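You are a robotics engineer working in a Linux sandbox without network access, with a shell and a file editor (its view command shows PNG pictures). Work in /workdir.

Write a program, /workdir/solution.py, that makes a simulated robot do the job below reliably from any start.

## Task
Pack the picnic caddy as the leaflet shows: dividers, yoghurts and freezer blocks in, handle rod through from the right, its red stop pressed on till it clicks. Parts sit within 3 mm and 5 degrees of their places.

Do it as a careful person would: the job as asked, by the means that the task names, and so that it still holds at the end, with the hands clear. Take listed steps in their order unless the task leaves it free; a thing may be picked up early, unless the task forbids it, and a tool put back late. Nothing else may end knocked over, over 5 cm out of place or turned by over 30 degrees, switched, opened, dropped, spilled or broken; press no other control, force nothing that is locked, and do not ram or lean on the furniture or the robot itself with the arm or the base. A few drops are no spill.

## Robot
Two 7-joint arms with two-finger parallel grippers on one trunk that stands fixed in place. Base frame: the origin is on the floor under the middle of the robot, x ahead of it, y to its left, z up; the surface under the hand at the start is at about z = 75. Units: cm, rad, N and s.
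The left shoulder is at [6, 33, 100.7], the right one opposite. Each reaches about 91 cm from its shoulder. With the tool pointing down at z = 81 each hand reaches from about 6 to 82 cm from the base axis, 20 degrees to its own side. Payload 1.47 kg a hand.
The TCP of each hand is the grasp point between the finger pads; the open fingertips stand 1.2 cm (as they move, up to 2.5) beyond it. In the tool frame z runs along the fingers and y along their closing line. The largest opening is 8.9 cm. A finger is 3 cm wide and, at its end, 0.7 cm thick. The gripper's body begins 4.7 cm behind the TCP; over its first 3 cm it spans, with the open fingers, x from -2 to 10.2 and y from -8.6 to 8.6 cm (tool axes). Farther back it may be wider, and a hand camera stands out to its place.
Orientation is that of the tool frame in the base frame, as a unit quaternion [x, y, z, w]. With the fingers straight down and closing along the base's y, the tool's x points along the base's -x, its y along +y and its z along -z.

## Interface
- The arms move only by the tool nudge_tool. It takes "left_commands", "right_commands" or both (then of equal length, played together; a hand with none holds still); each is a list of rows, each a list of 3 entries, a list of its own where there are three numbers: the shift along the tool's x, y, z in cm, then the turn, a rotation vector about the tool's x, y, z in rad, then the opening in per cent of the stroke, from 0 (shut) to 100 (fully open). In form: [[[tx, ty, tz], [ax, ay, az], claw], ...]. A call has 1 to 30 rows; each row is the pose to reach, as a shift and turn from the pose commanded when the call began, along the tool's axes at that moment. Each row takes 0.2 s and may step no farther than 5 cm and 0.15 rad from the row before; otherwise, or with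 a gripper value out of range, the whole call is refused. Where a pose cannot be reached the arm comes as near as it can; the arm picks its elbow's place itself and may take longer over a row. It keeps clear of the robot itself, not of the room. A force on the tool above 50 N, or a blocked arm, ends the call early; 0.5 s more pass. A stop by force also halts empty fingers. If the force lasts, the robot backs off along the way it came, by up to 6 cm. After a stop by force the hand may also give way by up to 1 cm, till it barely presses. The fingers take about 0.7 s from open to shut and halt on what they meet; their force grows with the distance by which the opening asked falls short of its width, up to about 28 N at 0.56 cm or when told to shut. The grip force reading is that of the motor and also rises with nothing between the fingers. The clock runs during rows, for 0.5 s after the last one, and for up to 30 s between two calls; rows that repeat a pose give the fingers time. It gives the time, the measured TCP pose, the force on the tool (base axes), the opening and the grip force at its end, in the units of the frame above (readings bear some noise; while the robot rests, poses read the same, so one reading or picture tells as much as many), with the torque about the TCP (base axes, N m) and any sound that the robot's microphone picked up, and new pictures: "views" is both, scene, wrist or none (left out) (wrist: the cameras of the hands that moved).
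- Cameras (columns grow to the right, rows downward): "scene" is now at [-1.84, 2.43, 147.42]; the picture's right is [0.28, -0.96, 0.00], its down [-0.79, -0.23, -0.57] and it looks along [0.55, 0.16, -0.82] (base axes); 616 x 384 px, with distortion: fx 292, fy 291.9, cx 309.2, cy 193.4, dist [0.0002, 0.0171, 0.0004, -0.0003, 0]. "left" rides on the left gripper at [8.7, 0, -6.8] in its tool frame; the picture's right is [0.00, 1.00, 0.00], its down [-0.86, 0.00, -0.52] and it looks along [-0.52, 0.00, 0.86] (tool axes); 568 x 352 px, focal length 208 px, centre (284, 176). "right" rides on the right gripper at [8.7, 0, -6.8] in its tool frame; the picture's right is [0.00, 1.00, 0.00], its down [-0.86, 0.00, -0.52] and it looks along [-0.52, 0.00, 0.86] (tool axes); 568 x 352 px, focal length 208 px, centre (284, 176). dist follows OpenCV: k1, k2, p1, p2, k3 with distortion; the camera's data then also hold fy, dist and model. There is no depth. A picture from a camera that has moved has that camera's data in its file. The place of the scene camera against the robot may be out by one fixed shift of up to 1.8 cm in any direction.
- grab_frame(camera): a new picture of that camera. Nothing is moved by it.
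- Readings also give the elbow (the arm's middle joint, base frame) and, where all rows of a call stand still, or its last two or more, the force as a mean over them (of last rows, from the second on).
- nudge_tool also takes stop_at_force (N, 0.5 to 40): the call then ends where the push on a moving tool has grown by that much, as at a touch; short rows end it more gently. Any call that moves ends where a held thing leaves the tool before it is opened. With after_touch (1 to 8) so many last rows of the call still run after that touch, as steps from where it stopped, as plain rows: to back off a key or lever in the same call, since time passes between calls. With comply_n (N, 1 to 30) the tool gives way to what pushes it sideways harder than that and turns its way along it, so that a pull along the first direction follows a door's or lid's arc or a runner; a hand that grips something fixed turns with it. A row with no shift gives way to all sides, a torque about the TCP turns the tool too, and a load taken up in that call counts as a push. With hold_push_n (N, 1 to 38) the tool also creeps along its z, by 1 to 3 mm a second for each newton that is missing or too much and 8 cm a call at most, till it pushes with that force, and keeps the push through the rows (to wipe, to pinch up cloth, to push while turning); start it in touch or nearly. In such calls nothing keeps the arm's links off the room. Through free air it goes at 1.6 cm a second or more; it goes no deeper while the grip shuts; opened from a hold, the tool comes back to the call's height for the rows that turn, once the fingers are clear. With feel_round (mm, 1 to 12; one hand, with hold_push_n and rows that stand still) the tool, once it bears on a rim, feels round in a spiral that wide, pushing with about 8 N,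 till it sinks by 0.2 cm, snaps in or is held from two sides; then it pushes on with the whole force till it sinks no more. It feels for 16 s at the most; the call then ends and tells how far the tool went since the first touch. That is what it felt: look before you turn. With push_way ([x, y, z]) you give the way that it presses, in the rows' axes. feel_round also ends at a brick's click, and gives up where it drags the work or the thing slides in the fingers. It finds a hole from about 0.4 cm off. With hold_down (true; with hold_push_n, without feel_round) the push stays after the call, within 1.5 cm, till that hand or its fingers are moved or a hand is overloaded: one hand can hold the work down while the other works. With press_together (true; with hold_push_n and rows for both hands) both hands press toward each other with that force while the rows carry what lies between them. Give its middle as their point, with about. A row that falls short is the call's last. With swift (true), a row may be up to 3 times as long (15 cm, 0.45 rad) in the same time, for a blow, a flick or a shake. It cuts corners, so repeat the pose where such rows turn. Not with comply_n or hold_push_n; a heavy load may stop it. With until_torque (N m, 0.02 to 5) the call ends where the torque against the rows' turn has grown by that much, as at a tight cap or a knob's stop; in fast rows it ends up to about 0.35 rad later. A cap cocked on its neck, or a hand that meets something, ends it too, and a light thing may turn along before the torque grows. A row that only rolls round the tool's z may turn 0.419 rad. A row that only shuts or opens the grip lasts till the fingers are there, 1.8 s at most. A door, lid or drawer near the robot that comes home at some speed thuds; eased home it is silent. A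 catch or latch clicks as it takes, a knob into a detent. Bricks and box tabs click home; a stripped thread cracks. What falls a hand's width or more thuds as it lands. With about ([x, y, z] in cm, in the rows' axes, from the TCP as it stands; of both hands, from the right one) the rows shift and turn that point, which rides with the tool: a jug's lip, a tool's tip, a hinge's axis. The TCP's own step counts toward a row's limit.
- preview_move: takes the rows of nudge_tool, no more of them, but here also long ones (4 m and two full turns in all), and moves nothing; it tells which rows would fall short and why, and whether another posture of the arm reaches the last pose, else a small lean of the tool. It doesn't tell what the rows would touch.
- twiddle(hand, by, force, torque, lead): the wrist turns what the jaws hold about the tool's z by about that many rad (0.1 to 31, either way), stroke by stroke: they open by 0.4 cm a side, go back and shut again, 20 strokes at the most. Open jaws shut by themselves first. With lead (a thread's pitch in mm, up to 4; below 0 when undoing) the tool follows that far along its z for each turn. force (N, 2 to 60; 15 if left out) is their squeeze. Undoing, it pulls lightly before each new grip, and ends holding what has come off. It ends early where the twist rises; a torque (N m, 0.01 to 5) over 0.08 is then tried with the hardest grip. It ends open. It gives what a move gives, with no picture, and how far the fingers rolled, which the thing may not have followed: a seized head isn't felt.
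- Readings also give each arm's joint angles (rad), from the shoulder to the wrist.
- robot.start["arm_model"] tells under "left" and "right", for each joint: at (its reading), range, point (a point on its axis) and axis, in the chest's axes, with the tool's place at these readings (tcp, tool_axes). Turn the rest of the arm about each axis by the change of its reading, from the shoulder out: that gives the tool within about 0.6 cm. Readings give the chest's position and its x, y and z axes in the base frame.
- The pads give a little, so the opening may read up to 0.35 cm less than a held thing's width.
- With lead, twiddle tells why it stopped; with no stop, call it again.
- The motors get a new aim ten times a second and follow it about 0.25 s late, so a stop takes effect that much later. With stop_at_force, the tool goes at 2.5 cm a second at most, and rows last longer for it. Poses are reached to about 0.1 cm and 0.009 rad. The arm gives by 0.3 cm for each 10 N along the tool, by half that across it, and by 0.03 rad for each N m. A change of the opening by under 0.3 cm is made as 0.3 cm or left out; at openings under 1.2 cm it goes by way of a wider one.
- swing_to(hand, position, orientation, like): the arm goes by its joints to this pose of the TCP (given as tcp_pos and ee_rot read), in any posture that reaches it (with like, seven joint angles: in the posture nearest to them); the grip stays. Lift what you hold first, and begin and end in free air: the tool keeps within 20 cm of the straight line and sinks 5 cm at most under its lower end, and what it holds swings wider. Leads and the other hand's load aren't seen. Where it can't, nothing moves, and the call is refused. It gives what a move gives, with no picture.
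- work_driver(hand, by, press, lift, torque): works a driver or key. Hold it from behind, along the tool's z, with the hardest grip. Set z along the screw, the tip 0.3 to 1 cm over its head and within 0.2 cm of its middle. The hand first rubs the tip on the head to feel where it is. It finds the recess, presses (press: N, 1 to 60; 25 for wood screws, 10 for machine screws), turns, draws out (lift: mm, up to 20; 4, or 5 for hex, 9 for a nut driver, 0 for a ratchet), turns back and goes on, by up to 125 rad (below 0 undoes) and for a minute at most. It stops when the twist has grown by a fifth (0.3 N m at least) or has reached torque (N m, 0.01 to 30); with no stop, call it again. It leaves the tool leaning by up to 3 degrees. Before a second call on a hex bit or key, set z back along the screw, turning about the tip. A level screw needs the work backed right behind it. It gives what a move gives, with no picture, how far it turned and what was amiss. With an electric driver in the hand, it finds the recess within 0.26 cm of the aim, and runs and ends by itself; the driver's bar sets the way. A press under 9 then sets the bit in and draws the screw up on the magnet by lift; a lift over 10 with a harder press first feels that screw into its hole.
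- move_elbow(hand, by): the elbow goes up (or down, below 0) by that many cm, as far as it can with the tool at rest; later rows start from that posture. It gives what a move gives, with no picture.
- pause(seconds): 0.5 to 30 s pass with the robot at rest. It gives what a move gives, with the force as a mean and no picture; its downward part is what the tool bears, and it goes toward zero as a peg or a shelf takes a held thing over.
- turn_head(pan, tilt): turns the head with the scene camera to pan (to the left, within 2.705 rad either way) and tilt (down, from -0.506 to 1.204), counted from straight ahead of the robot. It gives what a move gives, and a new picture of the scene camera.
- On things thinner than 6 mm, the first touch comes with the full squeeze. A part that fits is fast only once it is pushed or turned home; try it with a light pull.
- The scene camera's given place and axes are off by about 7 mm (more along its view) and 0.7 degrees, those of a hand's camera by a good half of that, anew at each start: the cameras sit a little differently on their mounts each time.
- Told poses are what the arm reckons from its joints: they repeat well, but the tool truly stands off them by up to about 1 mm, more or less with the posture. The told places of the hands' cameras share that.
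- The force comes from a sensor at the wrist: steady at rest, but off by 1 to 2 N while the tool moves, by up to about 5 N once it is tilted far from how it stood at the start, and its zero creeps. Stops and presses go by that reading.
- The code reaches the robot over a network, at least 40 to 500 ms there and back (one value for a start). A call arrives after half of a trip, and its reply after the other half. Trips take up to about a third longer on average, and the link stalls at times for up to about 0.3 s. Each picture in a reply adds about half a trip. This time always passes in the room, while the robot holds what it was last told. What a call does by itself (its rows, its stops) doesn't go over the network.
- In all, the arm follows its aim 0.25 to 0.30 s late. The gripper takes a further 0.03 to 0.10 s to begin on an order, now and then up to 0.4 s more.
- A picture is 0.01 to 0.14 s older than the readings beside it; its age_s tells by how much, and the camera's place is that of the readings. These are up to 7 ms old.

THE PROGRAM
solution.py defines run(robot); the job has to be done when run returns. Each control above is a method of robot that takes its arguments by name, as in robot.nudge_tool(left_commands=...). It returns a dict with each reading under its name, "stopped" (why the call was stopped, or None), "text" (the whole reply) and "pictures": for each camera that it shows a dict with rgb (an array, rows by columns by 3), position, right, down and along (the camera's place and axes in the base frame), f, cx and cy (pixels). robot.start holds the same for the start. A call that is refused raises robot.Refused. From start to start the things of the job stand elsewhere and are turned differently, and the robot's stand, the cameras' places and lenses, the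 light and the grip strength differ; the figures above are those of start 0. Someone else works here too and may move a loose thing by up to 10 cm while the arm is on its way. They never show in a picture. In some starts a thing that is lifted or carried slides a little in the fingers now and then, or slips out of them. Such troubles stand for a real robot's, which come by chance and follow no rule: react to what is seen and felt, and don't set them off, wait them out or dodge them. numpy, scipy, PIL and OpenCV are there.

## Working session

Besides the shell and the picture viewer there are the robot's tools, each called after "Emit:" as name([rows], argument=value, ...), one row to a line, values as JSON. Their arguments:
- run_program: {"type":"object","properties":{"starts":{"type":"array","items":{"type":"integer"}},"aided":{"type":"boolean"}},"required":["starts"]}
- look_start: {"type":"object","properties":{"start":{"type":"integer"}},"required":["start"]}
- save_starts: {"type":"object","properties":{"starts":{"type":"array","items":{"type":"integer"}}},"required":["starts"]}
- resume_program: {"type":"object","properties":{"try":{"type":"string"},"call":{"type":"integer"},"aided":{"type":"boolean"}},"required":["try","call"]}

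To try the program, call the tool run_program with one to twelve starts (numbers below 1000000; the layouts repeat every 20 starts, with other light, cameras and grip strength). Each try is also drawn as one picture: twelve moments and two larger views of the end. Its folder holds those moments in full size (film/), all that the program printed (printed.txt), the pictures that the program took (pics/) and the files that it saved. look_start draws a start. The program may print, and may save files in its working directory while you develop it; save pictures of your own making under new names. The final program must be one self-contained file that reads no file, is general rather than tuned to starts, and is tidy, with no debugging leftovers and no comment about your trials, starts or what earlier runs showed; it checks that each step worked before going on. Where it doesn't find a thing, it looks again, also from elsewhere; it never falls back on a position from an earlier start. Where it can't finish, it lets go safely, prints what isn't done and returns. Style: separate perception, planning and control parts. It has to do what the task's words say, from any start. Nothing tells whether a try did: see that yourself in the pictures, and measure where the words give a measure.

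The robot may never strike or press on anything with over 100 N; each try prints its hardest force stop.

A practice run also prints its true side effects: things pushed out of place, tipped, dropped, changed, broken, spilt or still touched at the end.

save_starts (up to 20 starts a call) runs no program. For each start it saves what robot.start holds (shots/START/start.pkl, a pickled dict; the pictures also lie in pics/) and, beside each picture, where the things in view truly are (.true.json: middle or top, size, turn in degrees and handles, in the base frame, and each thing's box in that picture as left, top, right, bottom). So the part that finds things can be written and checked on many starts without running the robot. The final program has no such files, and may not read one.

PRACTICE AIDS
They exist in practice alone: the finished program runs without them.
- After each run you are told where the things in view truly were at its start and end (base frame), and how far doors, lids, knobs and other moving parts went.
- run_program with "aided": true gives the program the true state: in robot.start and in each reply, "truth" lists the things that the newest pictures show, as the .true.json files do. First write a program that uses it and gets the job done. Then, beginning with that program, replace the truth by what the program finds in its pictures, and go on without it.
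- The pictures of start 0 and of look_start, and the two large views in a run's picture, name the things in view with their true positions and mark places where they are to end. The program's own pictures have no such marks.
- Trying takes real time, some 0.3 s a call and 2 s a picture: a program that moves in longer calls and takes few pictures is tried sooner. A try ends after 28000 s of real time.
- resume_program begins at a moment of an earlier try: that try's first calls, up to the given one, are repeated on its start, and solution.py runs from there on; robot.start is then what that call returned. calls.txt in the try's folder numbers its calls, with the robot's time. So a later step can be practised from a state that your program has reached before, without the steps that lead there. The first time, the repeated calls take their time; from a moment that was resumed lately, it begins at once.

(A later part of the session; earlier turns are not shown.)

```bash
cd /workdir; cat src/f_arms.py src/g_pilot.py; cat runs/026_start64/notes.txt | tail -40
```

```text
# ======================================================================================
# Control: the arms
# ======================================================================================

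class Arms:
    """Moves the hands to poses in the base frame and keeps the latest readings."""

    def __init__(self, robot):
        self.robot, self.state = robot, robot.start
        self.asked = self.openings
        self.clicked = False

    @property
    def tools(self):
        return {hand: pose(self.state[f'{hand}_tcp_pos'], Rotation.from_quat(self.state[f'{hand}_ee_rot']).as_matrix())
                for hand in HANDS}

    @property
    def openings(self):
        return {hand: float(self.state[f'{hand}_opening']) for hand in HANDS}

    @property
    def elbows(self):
        return {hand: np.array(self.state[f'{hand}_elbow'], float) for hand in HANDS}

    def note(self, reply):
        self.state = reply
        self.clicked |= any(word in str(reply.get('heard')) for word in ('snap', 'click'))
        return reply['stopped']

    def rows(self, hand, steps):
        claw = float(np.clip(100 * self.asked[hand] / FULL_OPENING, 0, 100))
        return {f'{hand}_commands': [[step[:3, 3].tolist(), rotvec(step).tolist(), claw] for step in steps]}

    def send(self, hand, steps, **options):
        """One call, with poses relative to the commanded one; tells why it was stopped, if so."""
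        return self.note(self.robot.nudge_tool(**self.rows(hand, steps), **options))

    def advance_both(self, way):
        """Shift both hands by this much along their own x axes, away from their cameras."""
        steps = [shift(x=-part) for part in np.linspace(0, way, 4 + int(abs(way) / 0.3))[1:]]
        return self.note(self.robot.nudge_tool(**self.rows('left', steps), **self.rows('right', steps)))

    def follow(self, hand, poses, **options):
        origin = self.tools[hand]
        poses = line(origin, poses[0], 4.5)[:-1] + poses
        while poses:
            count = 1
            while count < min(30, len(poses)) and gap(origin, poses[count])[1] < 165:
                count += 1
            stopped = self.send(hand, [inverse(origin) @ frame for frame in poses[:count]], **options)
            if stopped:
                return stopped
            origin, poses = poses[count - 1], poses[count:]
        return None

    def go(self, hand, goal, step=2.0):
        """Move in a straight line through free air."""
        self.arrive(hand, goal, self.follow(hand, line(self.tools[hand], goal, step) + [goal]))

    def land(self, hand, goal):
        """Go down to a pose, ready to stop at anything that has been put in the way."""
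        if np.greater(gap(self.tools[hand], goal), (0.3, 1)).any():
            self.arrive(hand, goal, self.follow(hand, line(self.tools[hand], goal, 1.0) + [goal], stop_at_force=10))

    def arrive(self, hand, goal, stopped, slack=1):
        distance, angle = gap(self.tools[hand], goal)
        if stopped or distance > slack or angle > 4 * slack:
            raise Trouble(f'the {hand} hand fell short by {distance:.1f} cm ({stopped or "out of reach"})')

    def feel(self, hand, goal, force, step=0.15):
        """Move in a straight line till the push has grown by the force; tells whether it did."""
        held = self.holds(hand)
        stopped = self.follow(hand, line(self.tools[hand], goal, step), stop_at_force=force)
        if held and not self.holds(hand) or stopped and 'force' not in stopped:
            raise Trouble(f'the {hand} hand was stopped ({stopped})')
        return bool(stopped)

    def holds(self, hand):
        return self.openings[hand] - self.asked[hand] > 0.12

    def grip(self, hand, opening):
        """Ask for an opening; gives the one that the fingers came to."""
        self.asked[hand] = opening
        self.send(hand, [np.eye(4)] * 2)
        return self.openings[hand]

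    def force(self, hand):
        return np.array(self.state[f'{hand}_wrist_force'], float)

    def turning(self, hand, goal):
        """Roughly the change of yaw toward a pose that keeps the last joint within its range."""
        return SIDES[hand] * (posture(hand, goal)[2] - np.degrees(self.state[f'{hand}_joint angles'][6]))

    def limbs(self, hand):
        return limbs(hand, self.tools[hand], self.openings[hand], self.elbows[hand])

    def raise_elbow(self, hand):
        """The elbow strays as the hand moves and turns; bring it back on top, away from the room."""
        wanted, elbow = posture(hand, self.tools[hand])[1], self.elbows[hand]
        if np.linalg.norm(elbow - wanted) > 10 and elbow[2] < wanted[2] - 1:
            self.note(self.robot.move_elbow(hand=hand, by=float(wanted[2] - elbow[2] + 1)))

    def travel(self, hand, poses):
        """Follow a long path through free air, minding the elbow on the way."""
        while poses:
            start = self.tools[hand]
            count = next((i for i, frame in enumerate(poses[:-6]) if gap(start, frame)[1] > 95), len(poses))
            self.arrive(hand, poses[count - 1], self.follow(hand, poses[:count]), 3)
            self.raise_elbow(hand)
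            poses = poses[count:]


# ======================================================================================
# Control: moving over the table, looking and handling
# ======================================================================================

class Pilot(Arms):
    """Moves the hands and what they hold over the table, and keeps the table's state up to date."""

    def __init__(self, robot, table):
        super().__init__(robot)
        self.table = table

    def view(self, camera, pictures):
        return View(camera, pictures[camera], self.table.mounts[camera], self.tools, self.openings, self.elbows)

    def look(self, *cameras):
        return [self.view(camera, self.robot.grab_frame(camera=camera)['pictures']) for camera in cameras]

    def glance(self, pan):
        """Turn the head, and look down at the table."""
        self.note(self.robot.turn_head(pan=pan, tilt=0.96))
        return self.look('scene')

    def extent(self, hand):
        return extent(hand, self.tools, self.openings[hand], self.table.bodies)

    def above(self, hand, goal):
        """The lowest pose over a goal that is clear of everything."""
        return Skyline(self.table.obstacles()).over(goal, self.extent(hand))

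    def rise(self, hand):
        goal = self.above(hand, self.tools[hand])
        if gap(goal, self.tools[hand])[0] > 0.3:
            self.go(hand, goal)

    def nearness(self, hand, tool):
        """The cost of a pose for how little room it leaves the other arm."""
        return max(0.0, 5 - gap_between(limbs(hand, tool, self.openings[hand]), self.limbs(OTHER[hand]))) / 3

    def crowded(self, hand, poses):
        """Whether a path would bring the arm too near the other one."""
        gaps = [gap_between(limbs(hand, frame, self.openings[hand]), self.limbs(OTHER[hand]))
                for frame in [self.tools[hand], *poses]]
        return min(gaps) < min(0.5, gaps[0] - 0.3)

    def route(self, hand, goal):
        """The straightest path to a spot over a pose that keeps clear of the other arm, if there is any.

        It also clears the caddy if that has been moved since it was last seen.
        """
        table, start, points = self.table, self.tools[hand], self.extent(hand)
        skyline = Skyline(table.obstacles() + [Body('leeway', table.caddy.pose)])
        top = skyline.over(goal, points)
        away = unit(((start + goal) / 2 - self.tools[OTHER[hand]])[:3, 3] * [1, 1, 0])
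        for bulge in (0, 5, 10) if table.held_by(OTHER[hand]) else (0,):
            poses = flight(start, top, self.turning(hand, goal), points, skyline, bulge * away)
            if not self.crowded(hand, poses + line(top, goal, 3)):
                return poses
        return None

    def fly(self, hand, goal, make_way=True):
        """Go to a pose over the top of everything; the other hand makes way if it is free."""
        poses = self.route(hand, goal)
        for aside in (0, 9, 18):
            if not poses and make_way and not self.table.held_by(OTHER[hand]):
                self.park(OTHER[hand], aside, False)
                poses = self.route(hand, goal)
        if not poses:
            raise Trouble('the arms are in each other\'s way')
        self.travel(hand, poses)
        self.check_hold(hand)
        self.land(hand, goal)
        self.check_hold(hand)

    def park(self, hand, aside=0, make_way=True):
        """Bring a hand up and out to its own side, or by so much farther."""
        spot = parking_spot(self.table, hand, aside)
        if ((spot - self.tools[hand][:3, 3]) * [-(aside > 0), SIDES[hand], 1]).max() > 3:
            self.fly(hand, pointing(spot, bearing(hand, spot) + SIDES[hand] * 120), make_way)

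    def watch(self, hand, eye, target):
        """Bring a hand's camera to an eye point and aim it at a target, both in the caddy's frame."""
        options = [(cost + effort(hand, tool, 0) + self.nearness(hand, tool), tool)
                   for cost, tool in outlooks(*apply(self.table.caddy.pose, [eye, target]))]
        tool = cheapest(options, lambda tool: 0 if self.route(hand, tool) else 0.5)[1]
        if gap(self.tools[hand], tool)[0] > 1.5:
            self.fly(hand, tool)

    def circle(self, hand, first, last, variation=0):
        """Four views in four directions, from over a line of spots; variations look from higher up and askew."""
        stations = list(zip((50, 140, 230, 310), (12, 0, 12, 0), np.linspace(first, last, 4)))
        views = []
        for roll, pitch, (x, y, _) in stations[::1 if self.state[f'{hand}_joint angles'][6] < 0 else -1]:
            spot = (max(x, 42), y, TABLE_TOP + 24 + 6 * (variation % 2))
            yaw = bearing(hand, spot) + SIDES[hand] * (roll + 15 * (variation % 3) * np.sign(180 - roll))
            self.fly(hand, self.above(hand, within_reach(hand, pointing(spot, yaw, pitch))))
            views += self.look(hand)
        return views

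    def check_hold(self, hand):
        part = self.table.held_by(hand)
        if part and not self.holds(hand):
            raise Trouble(f'the {part.kind} slipped out of the {hand} hand')

    def squeeze(self, hand, kind, expected):
        """Grip a part, a yoghurt no harder than it needs; tells whether it is there with about that width."""
        for opening in (expected - np.array([0.33, 0.63, 0.93]) if 'yoghurt' in kind else [0]):
            if self.grip(hand, opening) - opening > 0.17:
                return -0.6 < self.openings[hand] - expected < 0.4
        return False

    def close_on(self, way, out):
        """With the hand open before a part: go round it, from the given side, and grip it.

        Where the fingertips have to go low, they feel for the floor first.
        """
        hand, part, grip, opening = way
        goal, expected = part.at(self.tools) @ grip, width(part.kind, grip)
        self.go(hand, moved(goal, (overreach(way, self.tools, out) + 0.7) * out))
        growth = fingertip(expected) - fingertip(opening)
        low = apply(goal, fingertip(expected) * Z)[2] < floor_under(goal, self.table.trays) + 0.25
        if self.feel(hand, moved(goal, -(growth + 0.5) * low * out), *((4, 0.1) if low else (7, 0.4))):
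            if (self.tools[hand] - goal)[:3, 3] @ out > 0.35:
                raise Trouble(f'the fingers met something on their way to the {part.kind}')
            self.go(hand, moved(self.tools[hand], (growth + 0.08) * out))
        if not self.squeeze(hand, part.kind, expected):
            self.grip(hand, opening)
            raise Trouble(f'the {part.kind} is not between the fingers')
        frame = inverse(self.tools[hand]) @ part.at(self.tools)
        part.pose, part.carrier = moved(frame, -(frame @ grip)[1, 3] * Y), hand

    def pick(self, way, lift=2.5):
        hand, part, grip, opening = way
        out = upward(part.at() @ grip)
        self.rise(hand)
        self.grip(hand, opening)
        self.fly(hand, moved(part.at() @ grip, (overreach(way, self.tools, out) + 1.8) * out))
        self.table.track(self.look(hand), *filter(None, [part.carrier, part]))
        part.origin = part.at()
        try:
            self.close_on(way, out)
        except Trouble:
            part.doubts += 1
            self.table.failed_grips.append(part.origin @ grip)
            raise
        self.go(hand, moved(self.tools[hand], lift * Z), 0.8)
        self.check_hold(hand)

    def take_over(self, part, hand, grip, distance=1.3):
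        """Take a part that the other hand holds, after a look from a distance; that hand lets go and draws back."""
        giver, way = part.carrier, Way(hand, part, grip, width(part.kind, grip) + 1.9)
        goal = part.at(self.tools) @ grip
        self.grip(hand, way.opening)
        self.fly(hand, goal @ shift(z=-overreach(way, self.tools, -goal[:3, 2]) - distance))
        self.table.track(self.look(*HANDS), part)
        self.close_on(way, -goal[:3, 2])
        self.grip(giver, self.openings[giver] + 1.9)
        self.go(giver, self.tools[giver] @ shift(z=-4 if part.kind == 'rod' else -6))

    def let_go(self, part, opening=None, away=None):
        hand, grip = part.carrier, inverse(part.pose)
        way = Way(hand, part, grip, opening or release_opening(part.kind, grip))
        self.table.rest(part, part.at(self.tools))
        self.grip(hand, way.opening)
        self.go(hand, moved(self.tools[hand], (overreach(way, self.tools, Z) + 1.8) * Z if away is None else away), 1.0)

    def holding(self, part, place):
        """The tool pose that has a held part at a pose in the caddy's frame."""
        return self.table.caddy.pose @ place @ inverse(part.pose)

    def located(self, part):
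        return inverse(self.table.caddy.pose) @ part.at(self.tools)

    def align(self, part, place, across, tolerance, tries):
        """Bring a held part to a pose in the caddy's frame by eye, minding two of the caddy's axes."""
        corners = box(*zip(part.shape.low, part.shape.high))
        self.raise_elbow(part.carrier)
        for _ in range(tries):
            self.table.track(self.look(*HANDS), self.table.caddy, part)
            error = np.abs(apply(self.located(part), corners) - apply(place, corners))
            if error[:, across].max() < tolerance and error.max() < 0.3:
                return
            self.go(part.carrier, self.holding(part, place), 1.0)

    def set_down(self, part, frame):
        """Lower a held part onto whatever bears it at a pose in the base frame."""
        hand, goal = part.carrier, frame @ inverse(part.pose)
        self.go(hand, moved(goal, (self.tools[hand][2, 3] - goal[2, 3]) * Z), 1.0)
        early = self.tools[hand][2, 3] > goal[2, 3] + 1.3 and self.feel(hand, moved(goal, 1.0 * Z), 5, 0.5)
        if not early:
            self.feel(hand, moved(goal, -1.0 * Z), 4, 0.12)
        if self.tools[hand][2, 3] - goal[2, 3] > 2.0:
            raise Trouble(f'the {part.kind} met something on its way down')
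        part.pose = inverse(self.tools[hand]) @ frame

    def put_down(self, part, frame):
        self.fly(part.carrier, self.above(part.carrier, frame @ inverse(part.pose)))
        self.set_down(part, frame)
        self.let_go(part)
40 116   see l+s | caddy s0.96 d0.03/0.2 err[0.   0.05 0.06] tilt 0
40 116 STEP thread the rod
40 116   plan rod 0.53 left [46.46 56.63 77.01] tool z [ 0. -0. -1.] grip [-1.35  0.   -4.5 ] yaw -89 open 3.05 0.0s
44 127   see l | rod s0.99 d0.07/0.1 err[-0.01  0.02  0.01] tilt 90
46 132   feel left 7 False short [-0.02 -0.01 -0.03] [ 0.  -0.2  0.4]
47 133   grip left rod asked 0 got 1.36 27.4
48 135 DROP rod 2.5 13
52 142 PRINT thread the rod: the rod slipped out of the left hand
52 142 RECOVER
52 142 FORGET rod [46.11 56.87 86.56]
57 144   see s+l+r | caddy s0.93 d0.07/0.1 err[-0.06  0.03  0.06] tilt 0
57 144   see s+l+r | orange yoghurt s1.00 d0.03/0.0 err[-0.03 -0.04  0.04] tilt 0 | orange yoghurt s0.98 d0.03/0.0 err[-0.04 -0.06  0.04] tilt 0 | orange yoghurt s0.97 d0.02/0.0 err[-0.03 -0.1   0.04] tilt 0 | grape yoghurt s0.91 d0.08/0.0 err[-0.07 -0.05  0.03] tilt 0 | grape yoghurt s0.99 d0.01/0.0 err[0.01 0.   0.02] tilt 0 | grape yoghurt s0.99 d0.03/0.0 err[-0.04 -0.08  0.04] tilt 0 | freezer block s0.95 d0.04/0.6 err[-0.01 -0.09  0.05] tilt 0 | freezer block s0.96 d0.04/0.4 err[ 0.05 -0.12  0.01] tilt 0 | long divider s0.92 d0.02/0.0 err[-0.    0.02  0.02] tilt 0 | short divider s0.98 d0.07/0.0 err[-0.01  0.06  0.03] tilt 0 | short divider s0.96 d0.07/0.1 err[0.01 0.1  0.02] tilt 0 | short divider s0.91 d0.08/0.2 err[ 0.03  0.05 -0.  ] tilt 0 | stop s0.95 d0.11/0.0 err[-0.05  0.01  0.01] tilt 0
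65 166   see l+l+l+l | caddy s0.95 d0.10/0.2 err[-0.03 -0.07  0.06] tilt 0
65 166   see l+l+l+l | orange yoghurt s1.00 d0.36/0.0 err[-0.   -0.41  0.04] tilt 0 | orange yoghurt s0.00? d0.00/0.0 err[-0.04 -0.06  0.04] tilt 0 | orange yoghurt s0.00? d0.00/0.0 err[-0.03 -0.1   0.04] tilt 0 | grape yoghurt s0.88 d0.04/0.0 err[-0.09 -0.08  0.03] tilt 0 | grape yoghurt s1.00 d0.17/0.0 err[-0.11 -0.11  0.02] tilt 0 | grape yoghurt s1.00? d0.14/0.0 err[ 0.1  -0.05  0.04] tilt 0 | freezer block s0.00? d0.00/0.0 err[-0.01 -0.09  0.05] tilt 0 | freezer block s0.00? d0.00/0.0 err[ 0.05 -0.12  0.01] tilt 0 | long divider s0.91 d0.08/0.2 err[ 0.04 -0.05  0.03] tilt 0 | short divider s0.91 d0.06/0.1 err[0.03 0.02 0.03] tilt 0 | short divider s0.90 d0.08/0.1 err[0.06 0.05 0.01] tilt 0 | short divider s0.96 d0.03/0.1 err[0.04 0.03 0.01] tilt 0 | stop s0.92 d0.08/0.0 err[0.02 0.01 0.  ] tilt 0
65 166   rest rod  [47.53 56.87 76.7 ] [-0.1  -0.99  0.04] 0.98
65 166   plan rod 2.2 left [47.53 56.87 76.7 ] tool z [-0.   -0.04 -1.  ] grip [-1.35  0.    0.  ] yaw -96 open 3.05 0.2s
70 208   see l | rod s0.99 d0.04/0.0 err[0.02 0.01 0.09] tilt 92
73 218   feel left 4 True short [0.03 0.03 0.47] [-0.1 -0.2  1.2]
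75 221   grip left rod asked 0 got 1.36 28.0
78 229 PRINT thread the rod: the arms are in each other's way
78 229 RECOVER
81 229   see s+l+r | caddy s0.92 d0.14/0.1 err[0.04 0.05 0.07] tilt 0
81 229   see s+l+r | orange yoghurt s0.98 d0.41/0.1 err[-0.    0.01  0.03] tilt 0 | orange yoghurt s0.99 d0.05/0.0 err[-0.01 -0.02  0.04] tilt 0 | orange yoghurt s0.93 d0.04/0.0 err[-0.03 -0.06  0.05] tilt 0 | grape yoghurt s0.91 d0.05/0.0 err[-0.05 -0.04  0.03] tilt 0 | grape yoghurt s0.98 d0.22/0.0 err[0.03 0.06 0.02] tilt 0 | grape yoghurt s0.98 d0.11/0.0 err[-0.01 -0.05  0.04] tilt 0 | freezer block s0.97 d0.04/0.6 err[ 0.01 -0.06  0.05] tilt 0 | freezer block s0.96 d0.07/0.3 err[-0.   -0.06  0.03] tilt 0 | long divider s0.00? d0.00/0.0 err[ 0.04 -0.05  0.03] tilt 0 | short divider s1.00? d0.03/0.2 err[0.01 0.04 0.03] tilt 0 | short divider s0.00? d0.00/0.0 err[0.06 0.05 0.01] tilt 0 | short divider s0.00? d0.00/0.0 err[0.04 0.03 0.01] tilt 0 | stop s1.00? d0.24/0.0 err[0.12 0.22 0.  ] tilt 0
83 236 PRINT thread the rod: the arms are in each other's way
83 236 RECOVER
86 236   see s+l+r | caddy s0.93 d0.01/0.0 err[0.03 0.06 0.07] tilt 0
86 236   see s+l+r | orange yoghurt s0.95 d0.02/0.0 err[0.   0.02 0.02] tilt 0 | orange yoghurt s0.99 d0.02/0.0 err[-0.02 -0.    0.04] tilt 0 | orange yoghurt s0.97 d0.07/0.0 err[ 0.04 -0.07  0.04] tilt 0 | grape yoghurt s0.92 d0.03/0.0 err[-0.03 -0.06  0.03] tilt 0 | grape yoghurt s0.97 d0.02/0.0 err[0.04 0.08 0.02] tilt 0 | grape yoghurt s0.97 d0.02/0.0 err[-0.02 -0.04  0.04] tilt 0 | freezer block s0.96 d0.02/0.0 err[ 0.01 -0.05  0.05] tilt 0 | freezer block s0.94 d0.05/0.1 err[ 0.05 -0.07  0.04] tilt 0 | long divider s0.00? d0.00/0.0 err[ 0.04 -0.05  0.03] tilt 0 | short divider s1.00? d0.02/0.2 err[-0.    0.06  0.03] tilt 0 | short divider s0.00?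 d0.00/0.0 err[0.06 0.05 0.01] tilt 0 | short divider s0.00? d0.00/0.0 err[0.04 0.03 0.01] tilt 0 | stop s1.00? d0.18/0.0 err[0.24 0.36 0.  ] tilt 0
88 242 PRINT thread the rod: the arms are in each other's way
88 242 RECOVER
91 242   see s+l+r | caddy s0.92 d0.01/0.0 err[0.03 0.05 0.07] tilt 0
91 242   see s+l+r | orange yoghurt s0.97 d0.01/0.0 err[-0.01  0.02  0.02] tilt 0 | orange yoghurt s0.98 d0.00/0.0 err[-0.03 -0.    0.04] tilt 0 | orange yoghurt s0.96 d0.06/0.0 err[-0.01 -0.04  0.04] tilt 0 | grape yoghurt s0.93 d0.05/0.0 err[-0.01 -0.    0.03] tilt 0 | grape yoghurt s0.97 d0.00/0.0 err[0.05 0.08 0.02] tilt 0 | grape yoghurt s0.95 d0.01/0.0 err[-0.03 -0.02  0.04] tilt 0 | freezer block s0.96 d0.01/0.3 err[ 0.02 -0.05  0.05] tilt 0 | freezer block s0.95 d0.02/0.1 err[ 0.04 -0.06  0.05] tilt 0 | long divider s0.00? d0.00/0.0 err[ 0.04 -0.05  0.03] tilt 0 | short divider s1.00? d0.00/0.2 err[-0.    0.06  0.03] tilt 0 | short divider s0.00? d0.00/0.0 err[0.06 0.05 0.01] tilt 0 | short divider s0.00? d0.00/0.0 err[0.04 0.03 0.01] tilt 0 | stop s1.00? d0.12/0.0 err[0.33 0.45 0.  ] tilt 0
93 249 PRINT thread the rod: the arms are in each other's way
93 249 RECOVER
96 249   see s+l+r | caddy s0.94 d0.01/0.0 err[0.02 0.06 0.08] tilt 0
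96 249   see s+l+r | orange yoghurt s0.94 d0.01/0.0 err[-0.01  0.02  0.01] tilt 0 | orange yoghurt s0.98 d0.01/0.0 err[-0.04 -0.    0.04] tilt 0 | orange yoghurt s0.98 d0.02/0.0 err[ 0.02 -0.05  0.04] tilt 0 | grape yoghurt s0.95 d0.02/0.0 err[-0.03  0.    0.03] tilt 0 | grape yoghurt s0.99 d0.01/0.0 err[0.04 0.08 0.02] tilt 0 | grape yoghurt s1.00 d0.02/0.0 err[-0.05 -0.02  0.04] tilt 0 | freezer block s0.97 d0.01/0.1 err[ 0.01 -0.04  0.04] tilt 0 | freezer block s0.94 d0.03/0.0 err[ 0.02 -0.05  0.06] tilt 0 | long divider s0.00? d0.00/0.0 err[ 0.04 -0.05  0.03] tilt 0 | short divider s1.00? d0.02/0.1 err[0.01 0.04 0.03] tilt 0 | short divider s0.00? d0.00/0.0 err[0.06 0.05 0.01] tilt 0 | short divider s0.00? d0.00/0.0 err[0.04 0.03 0.01] tilt 0 | stop s1.00? d0.08/0.0 err[0.39 0.51 0.  ] tilt 0
98 255 PRINT thread the rod: the arms are in each other's way
101 266   feel left 5 False short [ 0.01  0.05 -0.  ] [ 0.1 -0.1  0.4]
102 269   feel left 4 True short [0.01 0.01 1.02] [ 0.4 -0.2  0.8]
102 269   rest rod  [47.52 56.91 76.69] [-0.1  -0.99  0.04] 0.99
105 277 PRINT Not done: thread the rod; press the stop on
```

```bash
cd /workdir; cat src/a_geom.py src/b_kit.py
```

```text
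from collections import namedtuple
from functools import lru_cache, partial
from itertools import product

import cv2
import numpy as np
from scipy.linalg import block_diag
from scipy.ndimage import maximum_filter
from scipy.spatial import ConvexHull
from scipy.spatial.transform import Rotation

# Lengths are in cm and angles in degrees, unless a name or a docstring says otherwise.
# A pose is a 4 x 4 matrix.

# ======================================================================================
# Geometry
# ======================================================================================

X, Y, Z = np.eye(3)


class Trouble(Exception):
    """A step did not work out."""


def unit(v):
    v = np.asarray(v, float)
    return v / np.maximum(np.linalg.norm(v, axis=-1, keepdims=True), 1e-12)


def rotation(vector):
    return Rotation.from_rotvec(np.array(vector, float)).as_matrix()


def rotvec(matrix):
    return Rotation.from_matrix(matrix[:3, :3]).as_rotvec()


def pose(position=(0, 0, 0), matrix=np.eye(3)):
    result = np.eye(4)
    result[:3, :3], result[:3, 3] = matrix[:3, :3], position
    return result


def shift(x=0.0, y=0.0, z=0.0):
    return pose((x, y, z))


def turn(axis, degrees):
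    return pose(matrix=rotation(np.radians(degrees) * np.asarray(axis, float)))


def flat(x, y, z, yaw):
    return shift(x, y, z) @ turn(Z, yaw)


def inverse(frame):
    return pose(-frame[:3, :3].T @ frame[:3, 3], frame[:3, :3].T)


def apply(frame, points):
    return np.asarray(points, float) @ frame[:3, :3].T + frame[:3, 3]


def adjoint(frame):
    """Turns a small shift and turn in a frame's own axes into one in its parent's."""
    axes = frame[:3, :3]
    return np.block([[axes, np.cross(frame[:3, 3], axes.T).T], [np.zeros((3, 3)), axes]])


def moved(frame, offset):
    """The frame shifted along the base's axes."""
    return pose(frame[:3, 3] + offset, frame)


def spun(frame, toward):
    """The frame turned about its z axis till its x axis points toward a direction, as nearly as it can."""
    return frame @ turn(Z, np.degrees(np.arctan2(toward @ frame[:3, 1], toward @ frame[:3, 0])))


def yaw_of(frame):
    return float(np.degrees(np.arctan2(frame[1, 0], frame[0, 0])))


def wrap(angle, period=360.0):
    return (angle + period / 2) % period - period / 2


def angle_between(a, b):
    return float(np.degrees(np.arccos(np.clip(unit(a) @ unit(b), -1, 1))))


def gap(a, b):
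    """Distance and angle between two poses."""
    return (float(np.linalg.norm(a[:3, 3] - b[:3, 3])),
            float(np.degrees(np.linalg.norm(rotvec(inverse(a) @ b)))))


def box(xs, ys, zs):
    return np.array([(x, y, z) for x in xs for y in ys for z in zs], float)


def ring(radius, z, count):
    angles = np.arange(count) * 2 * np.pi / count
    return np.c_[radius * np.cos(angles), radius * np.sin(angles), np.full(count, z)]


def blunt_box(xs, ys, zs, chamfer):
    inner = [np.array(span) + [chamfer, -chamfer] for span in (xs, ys, zs)]
    return np.vstack([box(xs, *inner[1:]), box(inner[0], ys, inner[2]), box(*inner[:2], zs)])


class Solids:
    """A union of convex solids, each given by its corners."""

    def __init__(self, corners):
        self.corners = [np.asarray(c, float) for c in corners]
        hulls = [np.unique(ConvexHull(c).equations.round(5), axis=0) for c in self.corners]
        self.planes = np.tile([0.0, 0, 0, -1], (len(hulls), max(map(len, hulls)), 1))
        for row, hull in zip(self.planes, hulls):
            row[:len(hull)] = hull
        self.normals = self.planes[..., :3].reshape(-1, 3).T.astype('f4')
        self.low, self.high = np.vstack(self.corners).min(0), np.vstack(self.corners).max(0)

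    def depth(self, points):
        """Roughly the signed distance of each point from the surface, below 0 inside."""
        heights = (points @ self.normals).reshape(len(points), *self.planes.shape[:2])
        return (heights + self.planes[..., 3]).max(2).min(1)

    def may_block(self, eye, points):
        """Whether the line from the eye to each point passes through the bounding box."""
        crossings = (np.array([self.low, self.high]) - eye)[:, None] / (points - eye + 1e-9)
        return np.maximum(crossings.min(0).max(1), 0) < np.minimum(crossings.max(0).min(1), 1)

    def blocks(self, eye, points, margin=0.08):
        """Whether the line from the eye to each point passes through a solid."""
        rays = (points - eye).astype('f4')
        rate = (rays @ self.normals).reshape(len(points), *self.planes.shape[:2])
        rate[rate == 0] = 1e-9
        crossing = -(self.planes[..., :3] @ eye + self.planes[..., 3]).astype('f4') / rate
        enter = np.where(rate < 0, crossing, 0).max(2)
        leave = np.where(rate > 0, crossing, 1).min(2)
        length = np.linalg.norm(rays, axis=1)[:, None]
        return ((np.minimum(leave, 1) - np.maximum(enter, 0)) * length > margin).any(1)


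class Shape(Solids):
    """Solids together with points along the edges that a camera can see."""

    def __init__(self, corners, spacing=0.4, rims=(), profile=None):
        super().__init__(corners)
        self.profile, self.spacing = profile, spacing
        found = [] if profile is not None else [self._sharp_edges()]
        for radius, frame in rims:
            circle = ring(radius, 0, max(16, int(2 * np.pi * radius / spacing)))
            found.append((apply(frame, circle), unit(np.cross(Z, circle)) @ frame[:3, :3].T))
        self.points, self.tangents = (np.vstack(part) for part in zip(*found))
        hoops = [ring(radius, z, 8) for a, b in zip(profile or [], (profile or [])[1:])
                 for radius, z in np.linspace(a, b, 2 + int((b[1] - a[1]) / 1.2))[1:-1]]
        self.skeleton = np.vstack([self.points, *self.corners, *hoops])

    def _sharp_edges(self):
        points, tangents = [], []
        for corners in self.corners:
            hull = ConvexHull(corners)
            for face, neighbours in enumerate(hull.neighbors):
                for other in neighbours[neighbours > face]:
                    if hull.equations[face, :3] @ hull.equations[other, :3] < 0.999:
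                        a, b = corners[np.intersect1d(hull.simplices[face], hull.simplices[other])]
                        count = max(1, round(np.linalg.norm(b - a) / self.spacing))
                        points.append(a + np.outer((np.arange(count) + 0.5) / count, b - a))
                        tangents.append(np.tile(unit(b - a), (count, 1)))
        points, tangents = np.vstack(points), np.vstack(tangents)
        across = unit(np.cross(tangents, [0.31, 0.57, 0.76]))
        filled = np.mean([self.depth(points + 0.02 * (c * across + s * np.cross(tangents, across))) < 0
                          for c, s, _ in ring(1, 0, 20)], axis=0)
        return points[filled < 0.42], tangents[filled < 0.42]

    def edges(self, eye):
        """Edge points and their tangents, with the outline of a round shape seen from the eye."""
        points, tangents = [self.points], [self.tangents]
        profile = self.profile or []
        for (r0, z0), (r1, z1) in zip(profile, profile[1:]):
            if z1 - z0 < 0.3:
                continue
            cosine = (r0 + (r1 - r0) / (z1 - z0) * (eye[2] - z0)) / max(np.hypot(*eye[:2]), 1e-6)
            if abs(cosine) >= 1:
                continue
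            count = max(1, round((z1 - z0) / self.spacing))
            for side in (-1, 1):
                angle = np.arctan2(eye[1], eye[0]) + side * np.arccos(cosine)
                out = np.array([np.cos(angle), np.sin(angle), 0])
                a, b = r0 * out + z0 * Z, r1 * out + z1 * Z
                points.append(a + np.outer((np.arange(count) + 0.5) / count, b - a))
                tangents.append(np.tile(unit(b - a), (count, 1)))
        return np.vstack(points), np.vstack(tangents)


def turned_shape(profile, rims, spacing):
    """A shape that is round about its z axis, from (radius, height) pairs."""
    slices = [np.vstack([ring(r0, z0, 16), ring(r1, z1, 16)])
              for (r0, z0), (r1, z1) in zip(profile, profile[1:]) if z1 > z0]
    circles = [(profile[i][0], shift(z=profile[i][1])) for i in rims]
    return Shape(slices, spacing, circles, profile)


# ======================================================================================
# The kit and the gripper
# ======================================================================================
# The caddy's frame lies on the table under its middle: x to the right and y to the back,
# for someone who faces its label. Every part's frame lies in the part's middle.

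CADDY_HALF_LENGTH, CADDY_HALF_WIDTH = 12.14, 6.24
GABLE_INSIDE, WALL_INSIDE, LINER = 11.49, 5.75, 0.3
WALL_TOP, FLOOR_TOP = 5.48, 0.7
GROOVE_WIDTH, GROOVES = 0.6, (-5.68, 0.0, 5.68)
HOLE_HEIGHT, HOLE_RADIUS, CADDY_HEIGHT = 14.04, 0.74, 15.8
DIVIDER_HEIGHT, DIVIDER_THICKNESS = 4.8, 0.5
ROD_TIP, ROD_SHOULDER, ROD_NECK, ROD_END = -13.5, -12.4, 12.1, 13.5
CAP_FOOT, CAP_WIDTH = 3.97, 1.76
TABLE_TOP, TRAY_FLOOR, TRAY_RIM, ROD_CRADLE = 75.0, 0.4, 1.2, 0.48


def caddy_shape():
    half, wide, slot = CADDY_HALF_LENGTH, CADDY_HALF_WIDTH, GROOVE_WIDTH / 2
    ear = [(1.72, 11.0)] + [(1.72 * c, CADDY_HEIGHT - 1.72 * (1 - s)) for c, s, _ in ring(1, 0, 24)[:7]]
    roof = [(wide, 0), (wide, 5.83), (1.7, 12.28)]
    corners = [box((-half, half), (-wide, wide), (0, FLOOR_TOP))]
    holes = []
    stops = [-GABLE_INSIDE - slot, *GROOVES, GABLE_INSIDE + slot]
    for s in (-1, 1):
        faces = (s * GABLE_INSIDE, s * half)
        for outline in (roof, ear):
            corners.append([(x, t * y, z) for x in faces for y, z in outline for t in (-1, 1)])
        holes += [(HOLE_RADIUS, shift(x, 0, HOLE_HEIGHT) @ turn(Y, 90)) for x in faces]
        corners.append(box((-half, half), (s * WALL_INSIDE, s * wide), (0, WALL_TOP)))
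        for a, b in zip(stops, stops[1:]):
            corners.append(box((a + slot, b - slot), (s * (WALL_INSIDE - LINER), s * WALL_INSIDE),
                               (0, WALL_TOP)))
        for t in (-1, 1):
            corners.append(box((s * (GABLE_INSIDE - LINER), s * GABLE_INSIDE),
                               (t * slot, t * WALL_INSIDE), (0, WALL_TOP)))
    return Shape(corners, 0.5, holes)


def divider_shape(length, slots, side):
    """A plate along x, with slots from its middle to its upper (side 1) or lower edge."""
    faces, edge, slot = np.array([-0.5, 0.5]) * DIVIDER_THICKNESS, side * DIVIDER_HEIGHT / 2, 0.29
    stops = [-length / 2 - slot, *slots, length / 2 + slot]
    teeth = [box((a + slot, b - slot), faces, (0, edge)) for a, b in zip(stops, stops[1:])]
    return Shape([box((-length / 2, length / 2), faces, (0, -edge))] + teeth, 0.3)


def tray_shape():
    outline = [(15 - 1.2 * (1 - c), 10.5 - 1.2 * (1 - s)) for c, s, _ in ring(1, 0, 12)[:4]]
    floor = [(i * x, j * y, z) for x, y in outline for i in (-1, 1) for j in (-1, 1) for z in (0, TRAY_FLOOR)]
    rims = [box((-14, 14), (s * 10.1, s * 10.5), (0, TRAY_RIM)) for s in (-1, 1)]
    rims += [box((s * 14.6, s * 15), (-9.5, 9.5), (0, TRAY_RIM)) for s in (-1, 1)]
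    return Shape([floor] + rims, 1.0)


def clips_shape():
    """What holds the dividers and the rod on the left tray."""
    clips = [(x, 3.2, 0.65) for x in (-11.1, -3.7, 3.7, 11.1)] + [(x, -1.8, 0.65) for x in (-11.1, -3.7)]
    clips += [(x, y, half) for x in (-8.4, 8.4) for y, half in ((8.0, 0.65), (-7.2, 1.15))]
    return Shape([box((x - 0.7, x + 0.7), (y - half, y + half), (0, 2.0)) for x, y, half in clips], 0.7)


def yoghurt_shape(*radii):
    return turned_shape(list(zip(radii, (-4.9, -3.65, -1.65, -0.3, 1.5, 3.4, 4.9))), (0, 6), 0.4)


SHAPES = {
    'caddy': caddy_shape(),
    'tray': tray_shape(),
    'clips': clips_shape(),
    'backdrop': Shape([box((-80, 80), (22.0, 26), (0, 18)), box((-80, 80), (25.5, 45), (0, 28))], 20),
    'leeway': Shape([box((-CADDY_HALF_LENGTH - 8, CADDY_HALF_LENGTH + 8), (-10, 10), (0, CADDY_HEIGHT))], 20),
    'short divider': divider_shape(11.4, (0.0,), 1),
    'long divider': divider_shape(22.8, GROOVES, -1),
    'freezer block': Shape([blunt_box((-2.17, 2.17), (-2.17, 2.17), (-4.85, CAP_FOOT), 0.24),
                            np.vstack([ring(CAP_WIDTH / 2, z, 12) for z in (3.9, 4.85)])], 0.45),
    'grape yoghurt': yoghurt_shape(1.69, 1.83, 2.21, 2.16, 2.28, 2.3, 2.35),
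    'orange yoghurt': yoghurt_shape(1.7, 1.85, 2.24, 2.18, 2.33, 2.39, 2.36),
    'rod': turned_shape([(0.3, ROD_TIP), (0.41, ROD_TIP + 0.12), (0.41, ROD_SHOULDER), (0.55, ROD_SHOULDER),
                         (0.675, ROD_SHOULDER + 0.13), (0.675, ROD_NECK), (1.125, ROD_NECK),
                         (1.125, ROD_END - 0.35), (0.8, ROD_END)], (0, 1, 4, 6, 7, 8), 0.3),
    'stop': turned_shape([(1.15, -0.9), (1.15, 0.62), (0.87, 0.9)], (0, 1, 2), 0.2),
}

WIDTHS = {'caddy': 0.8, 'short divider': 0.5, 'long divider': 0.5, 'freezer block': 4.34,
          'grape yoghurt': 4.48, 'orange yoghurt': 4.65, 'rod': 1.35, 'stop': 2.3}
COUNTS = {'orange yoghurt': 3, 'grape yoghurt': 3, 'freezer block': 2, 'long divider': 1, 'short divider': 3,
          'rod': 1, 'stop': 1}


def cell(kind, column, row):
    return shift(5.68 * (column - 2.5), 2.84 * row, FLOOR_TOP - SHAPES[kind].low[2])


def rod_place(tip):
    """The rod's pose in line with the holes, with its tip at this x."""
    return shift(tip - ROD_TIP, 0, HOLE_HEIGHT) @ turn(Y, 90)


def stop_place(short):
    """The stop's pose in line with the threaded rod, this far short of home."""
    return shift(ROD_SHOULDER + 0.04 - 0.9 - short, 0, HOLE_HEIGHT - 0.065) @ turn(Y, -90)


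BACK, FRONT = 1, -1
DIVIDERS = ([('short divider', flat(x, 0, FLOOR_TOP + DIVIDER_HEIGHT / 2, 90)) for x in GROOVES]
            + [('long divider', shift(z=FLOOR_TOP + DIVIDER_HEIGHT / 2))])
ITEMS = [(kind, cell(kind, column, row)) for kind, row, columns in (
    ('freezer block', BACK, (2,)), ('freezer block', FRONT, (3,)),
    ('grape yoghurt', BACK, (1, 3, 4)), ('orange yoghurt', FRONT, (1, 2, 4))) for column in columns]
ROD_HOME, STOP_HOME = rod_place(CADDY_HALF_LENGTH - ROD_NECK + ROD_TIP), stop_place(0)
PLACES = DIVIDERS + ITEMS + [('rod', ROD_HOME), ('stop', STOP_HOME)]

FULL_OPENING = 8.89
PAD_HALF_WIDTH, PAD_THICKNESS, PAD_LENGTH = 1.5, 0.65, 3.8
PAD_MIDDLE = 1.6 * Z
CAMERA_PLACE = np.array([8.7, 0, -6.8])


def fingertip(opening):
    """How far the fingertips stand beyond the TCP; they swing on links."""
    return float(np.sqrt(5.5 ** 2 - (opening / 2 - 0.9) ** 2) - 2.95)


def gripper_corners(opening):
    """The gripper in its tool frame: the two pads first, the camera last."""
    half, tip = opening / 2, fingertip(opening)
    knuckle, knuckle_z = np.interp(opening, (0, 2.5, 5.2, 8.9), (5.1, 5.9, 6.9, 8.3)), -3.7 - 0.35 * opening
    pads, links = [], []
    for s in (-1, 1):
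        pads.append(box((-PAD_HALF_WIDTH, PAD_HALF_WIDTH), (s * half, s * (half + PAD_THICKNESS)),
                        (tip - PAD_LENGTH, tip)))
        links.append(box((-0.85, 0.85), (s * (half + 0.3), s * (half + 1.3)), (tip - 4.5, tip - 1.0)))
        outline = [(half + 0.3, tip - 3.8), (half + 1.7, tip - 3.8), (knuckle, knuckle_z),
                   (4.5, -8.5), (1.5, -8.5), (0.9 + 0.3 * half, -4.7)]
        links.append([(x, s * y, z) for y, z in outline for x in (-1.3, 1.3)])
    body = np.vstack([box((-2.3, 2.9), (-5, 5), (-4.7,)), box((-3.6, 3.6), (-5, 5), (-11, -16))])
    return pads + links + [body, box((-5.5, -2), (-2, 2), (-7.5, -12)), box((6.5, 10.2), (-2, 2), (-6.2, -9.5))]


WRIST = box((-4.5, 4.5), (-4.5, 4.5), (-16, -28))


@lru_cache(None)
def gripper_shape(opening):
    """The gripper with the wrist behind it."""
    return Shape(gripper_corners(opening) + [WRIST], 0.5)


def arm_solids(tool, opening, elbow, with_camera):
    """A gripper and the forearm that leads to it, in the tool frame."""
    forearm = np.vstack([joint + box(*[(-6, 6)] * 3) for joint in (-25 * Z, apply(inverse(tool), elbow))])
    return Solids(gripper_corners(opening)[:None if with_camera else -1] + [WRIST, forearm])
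```

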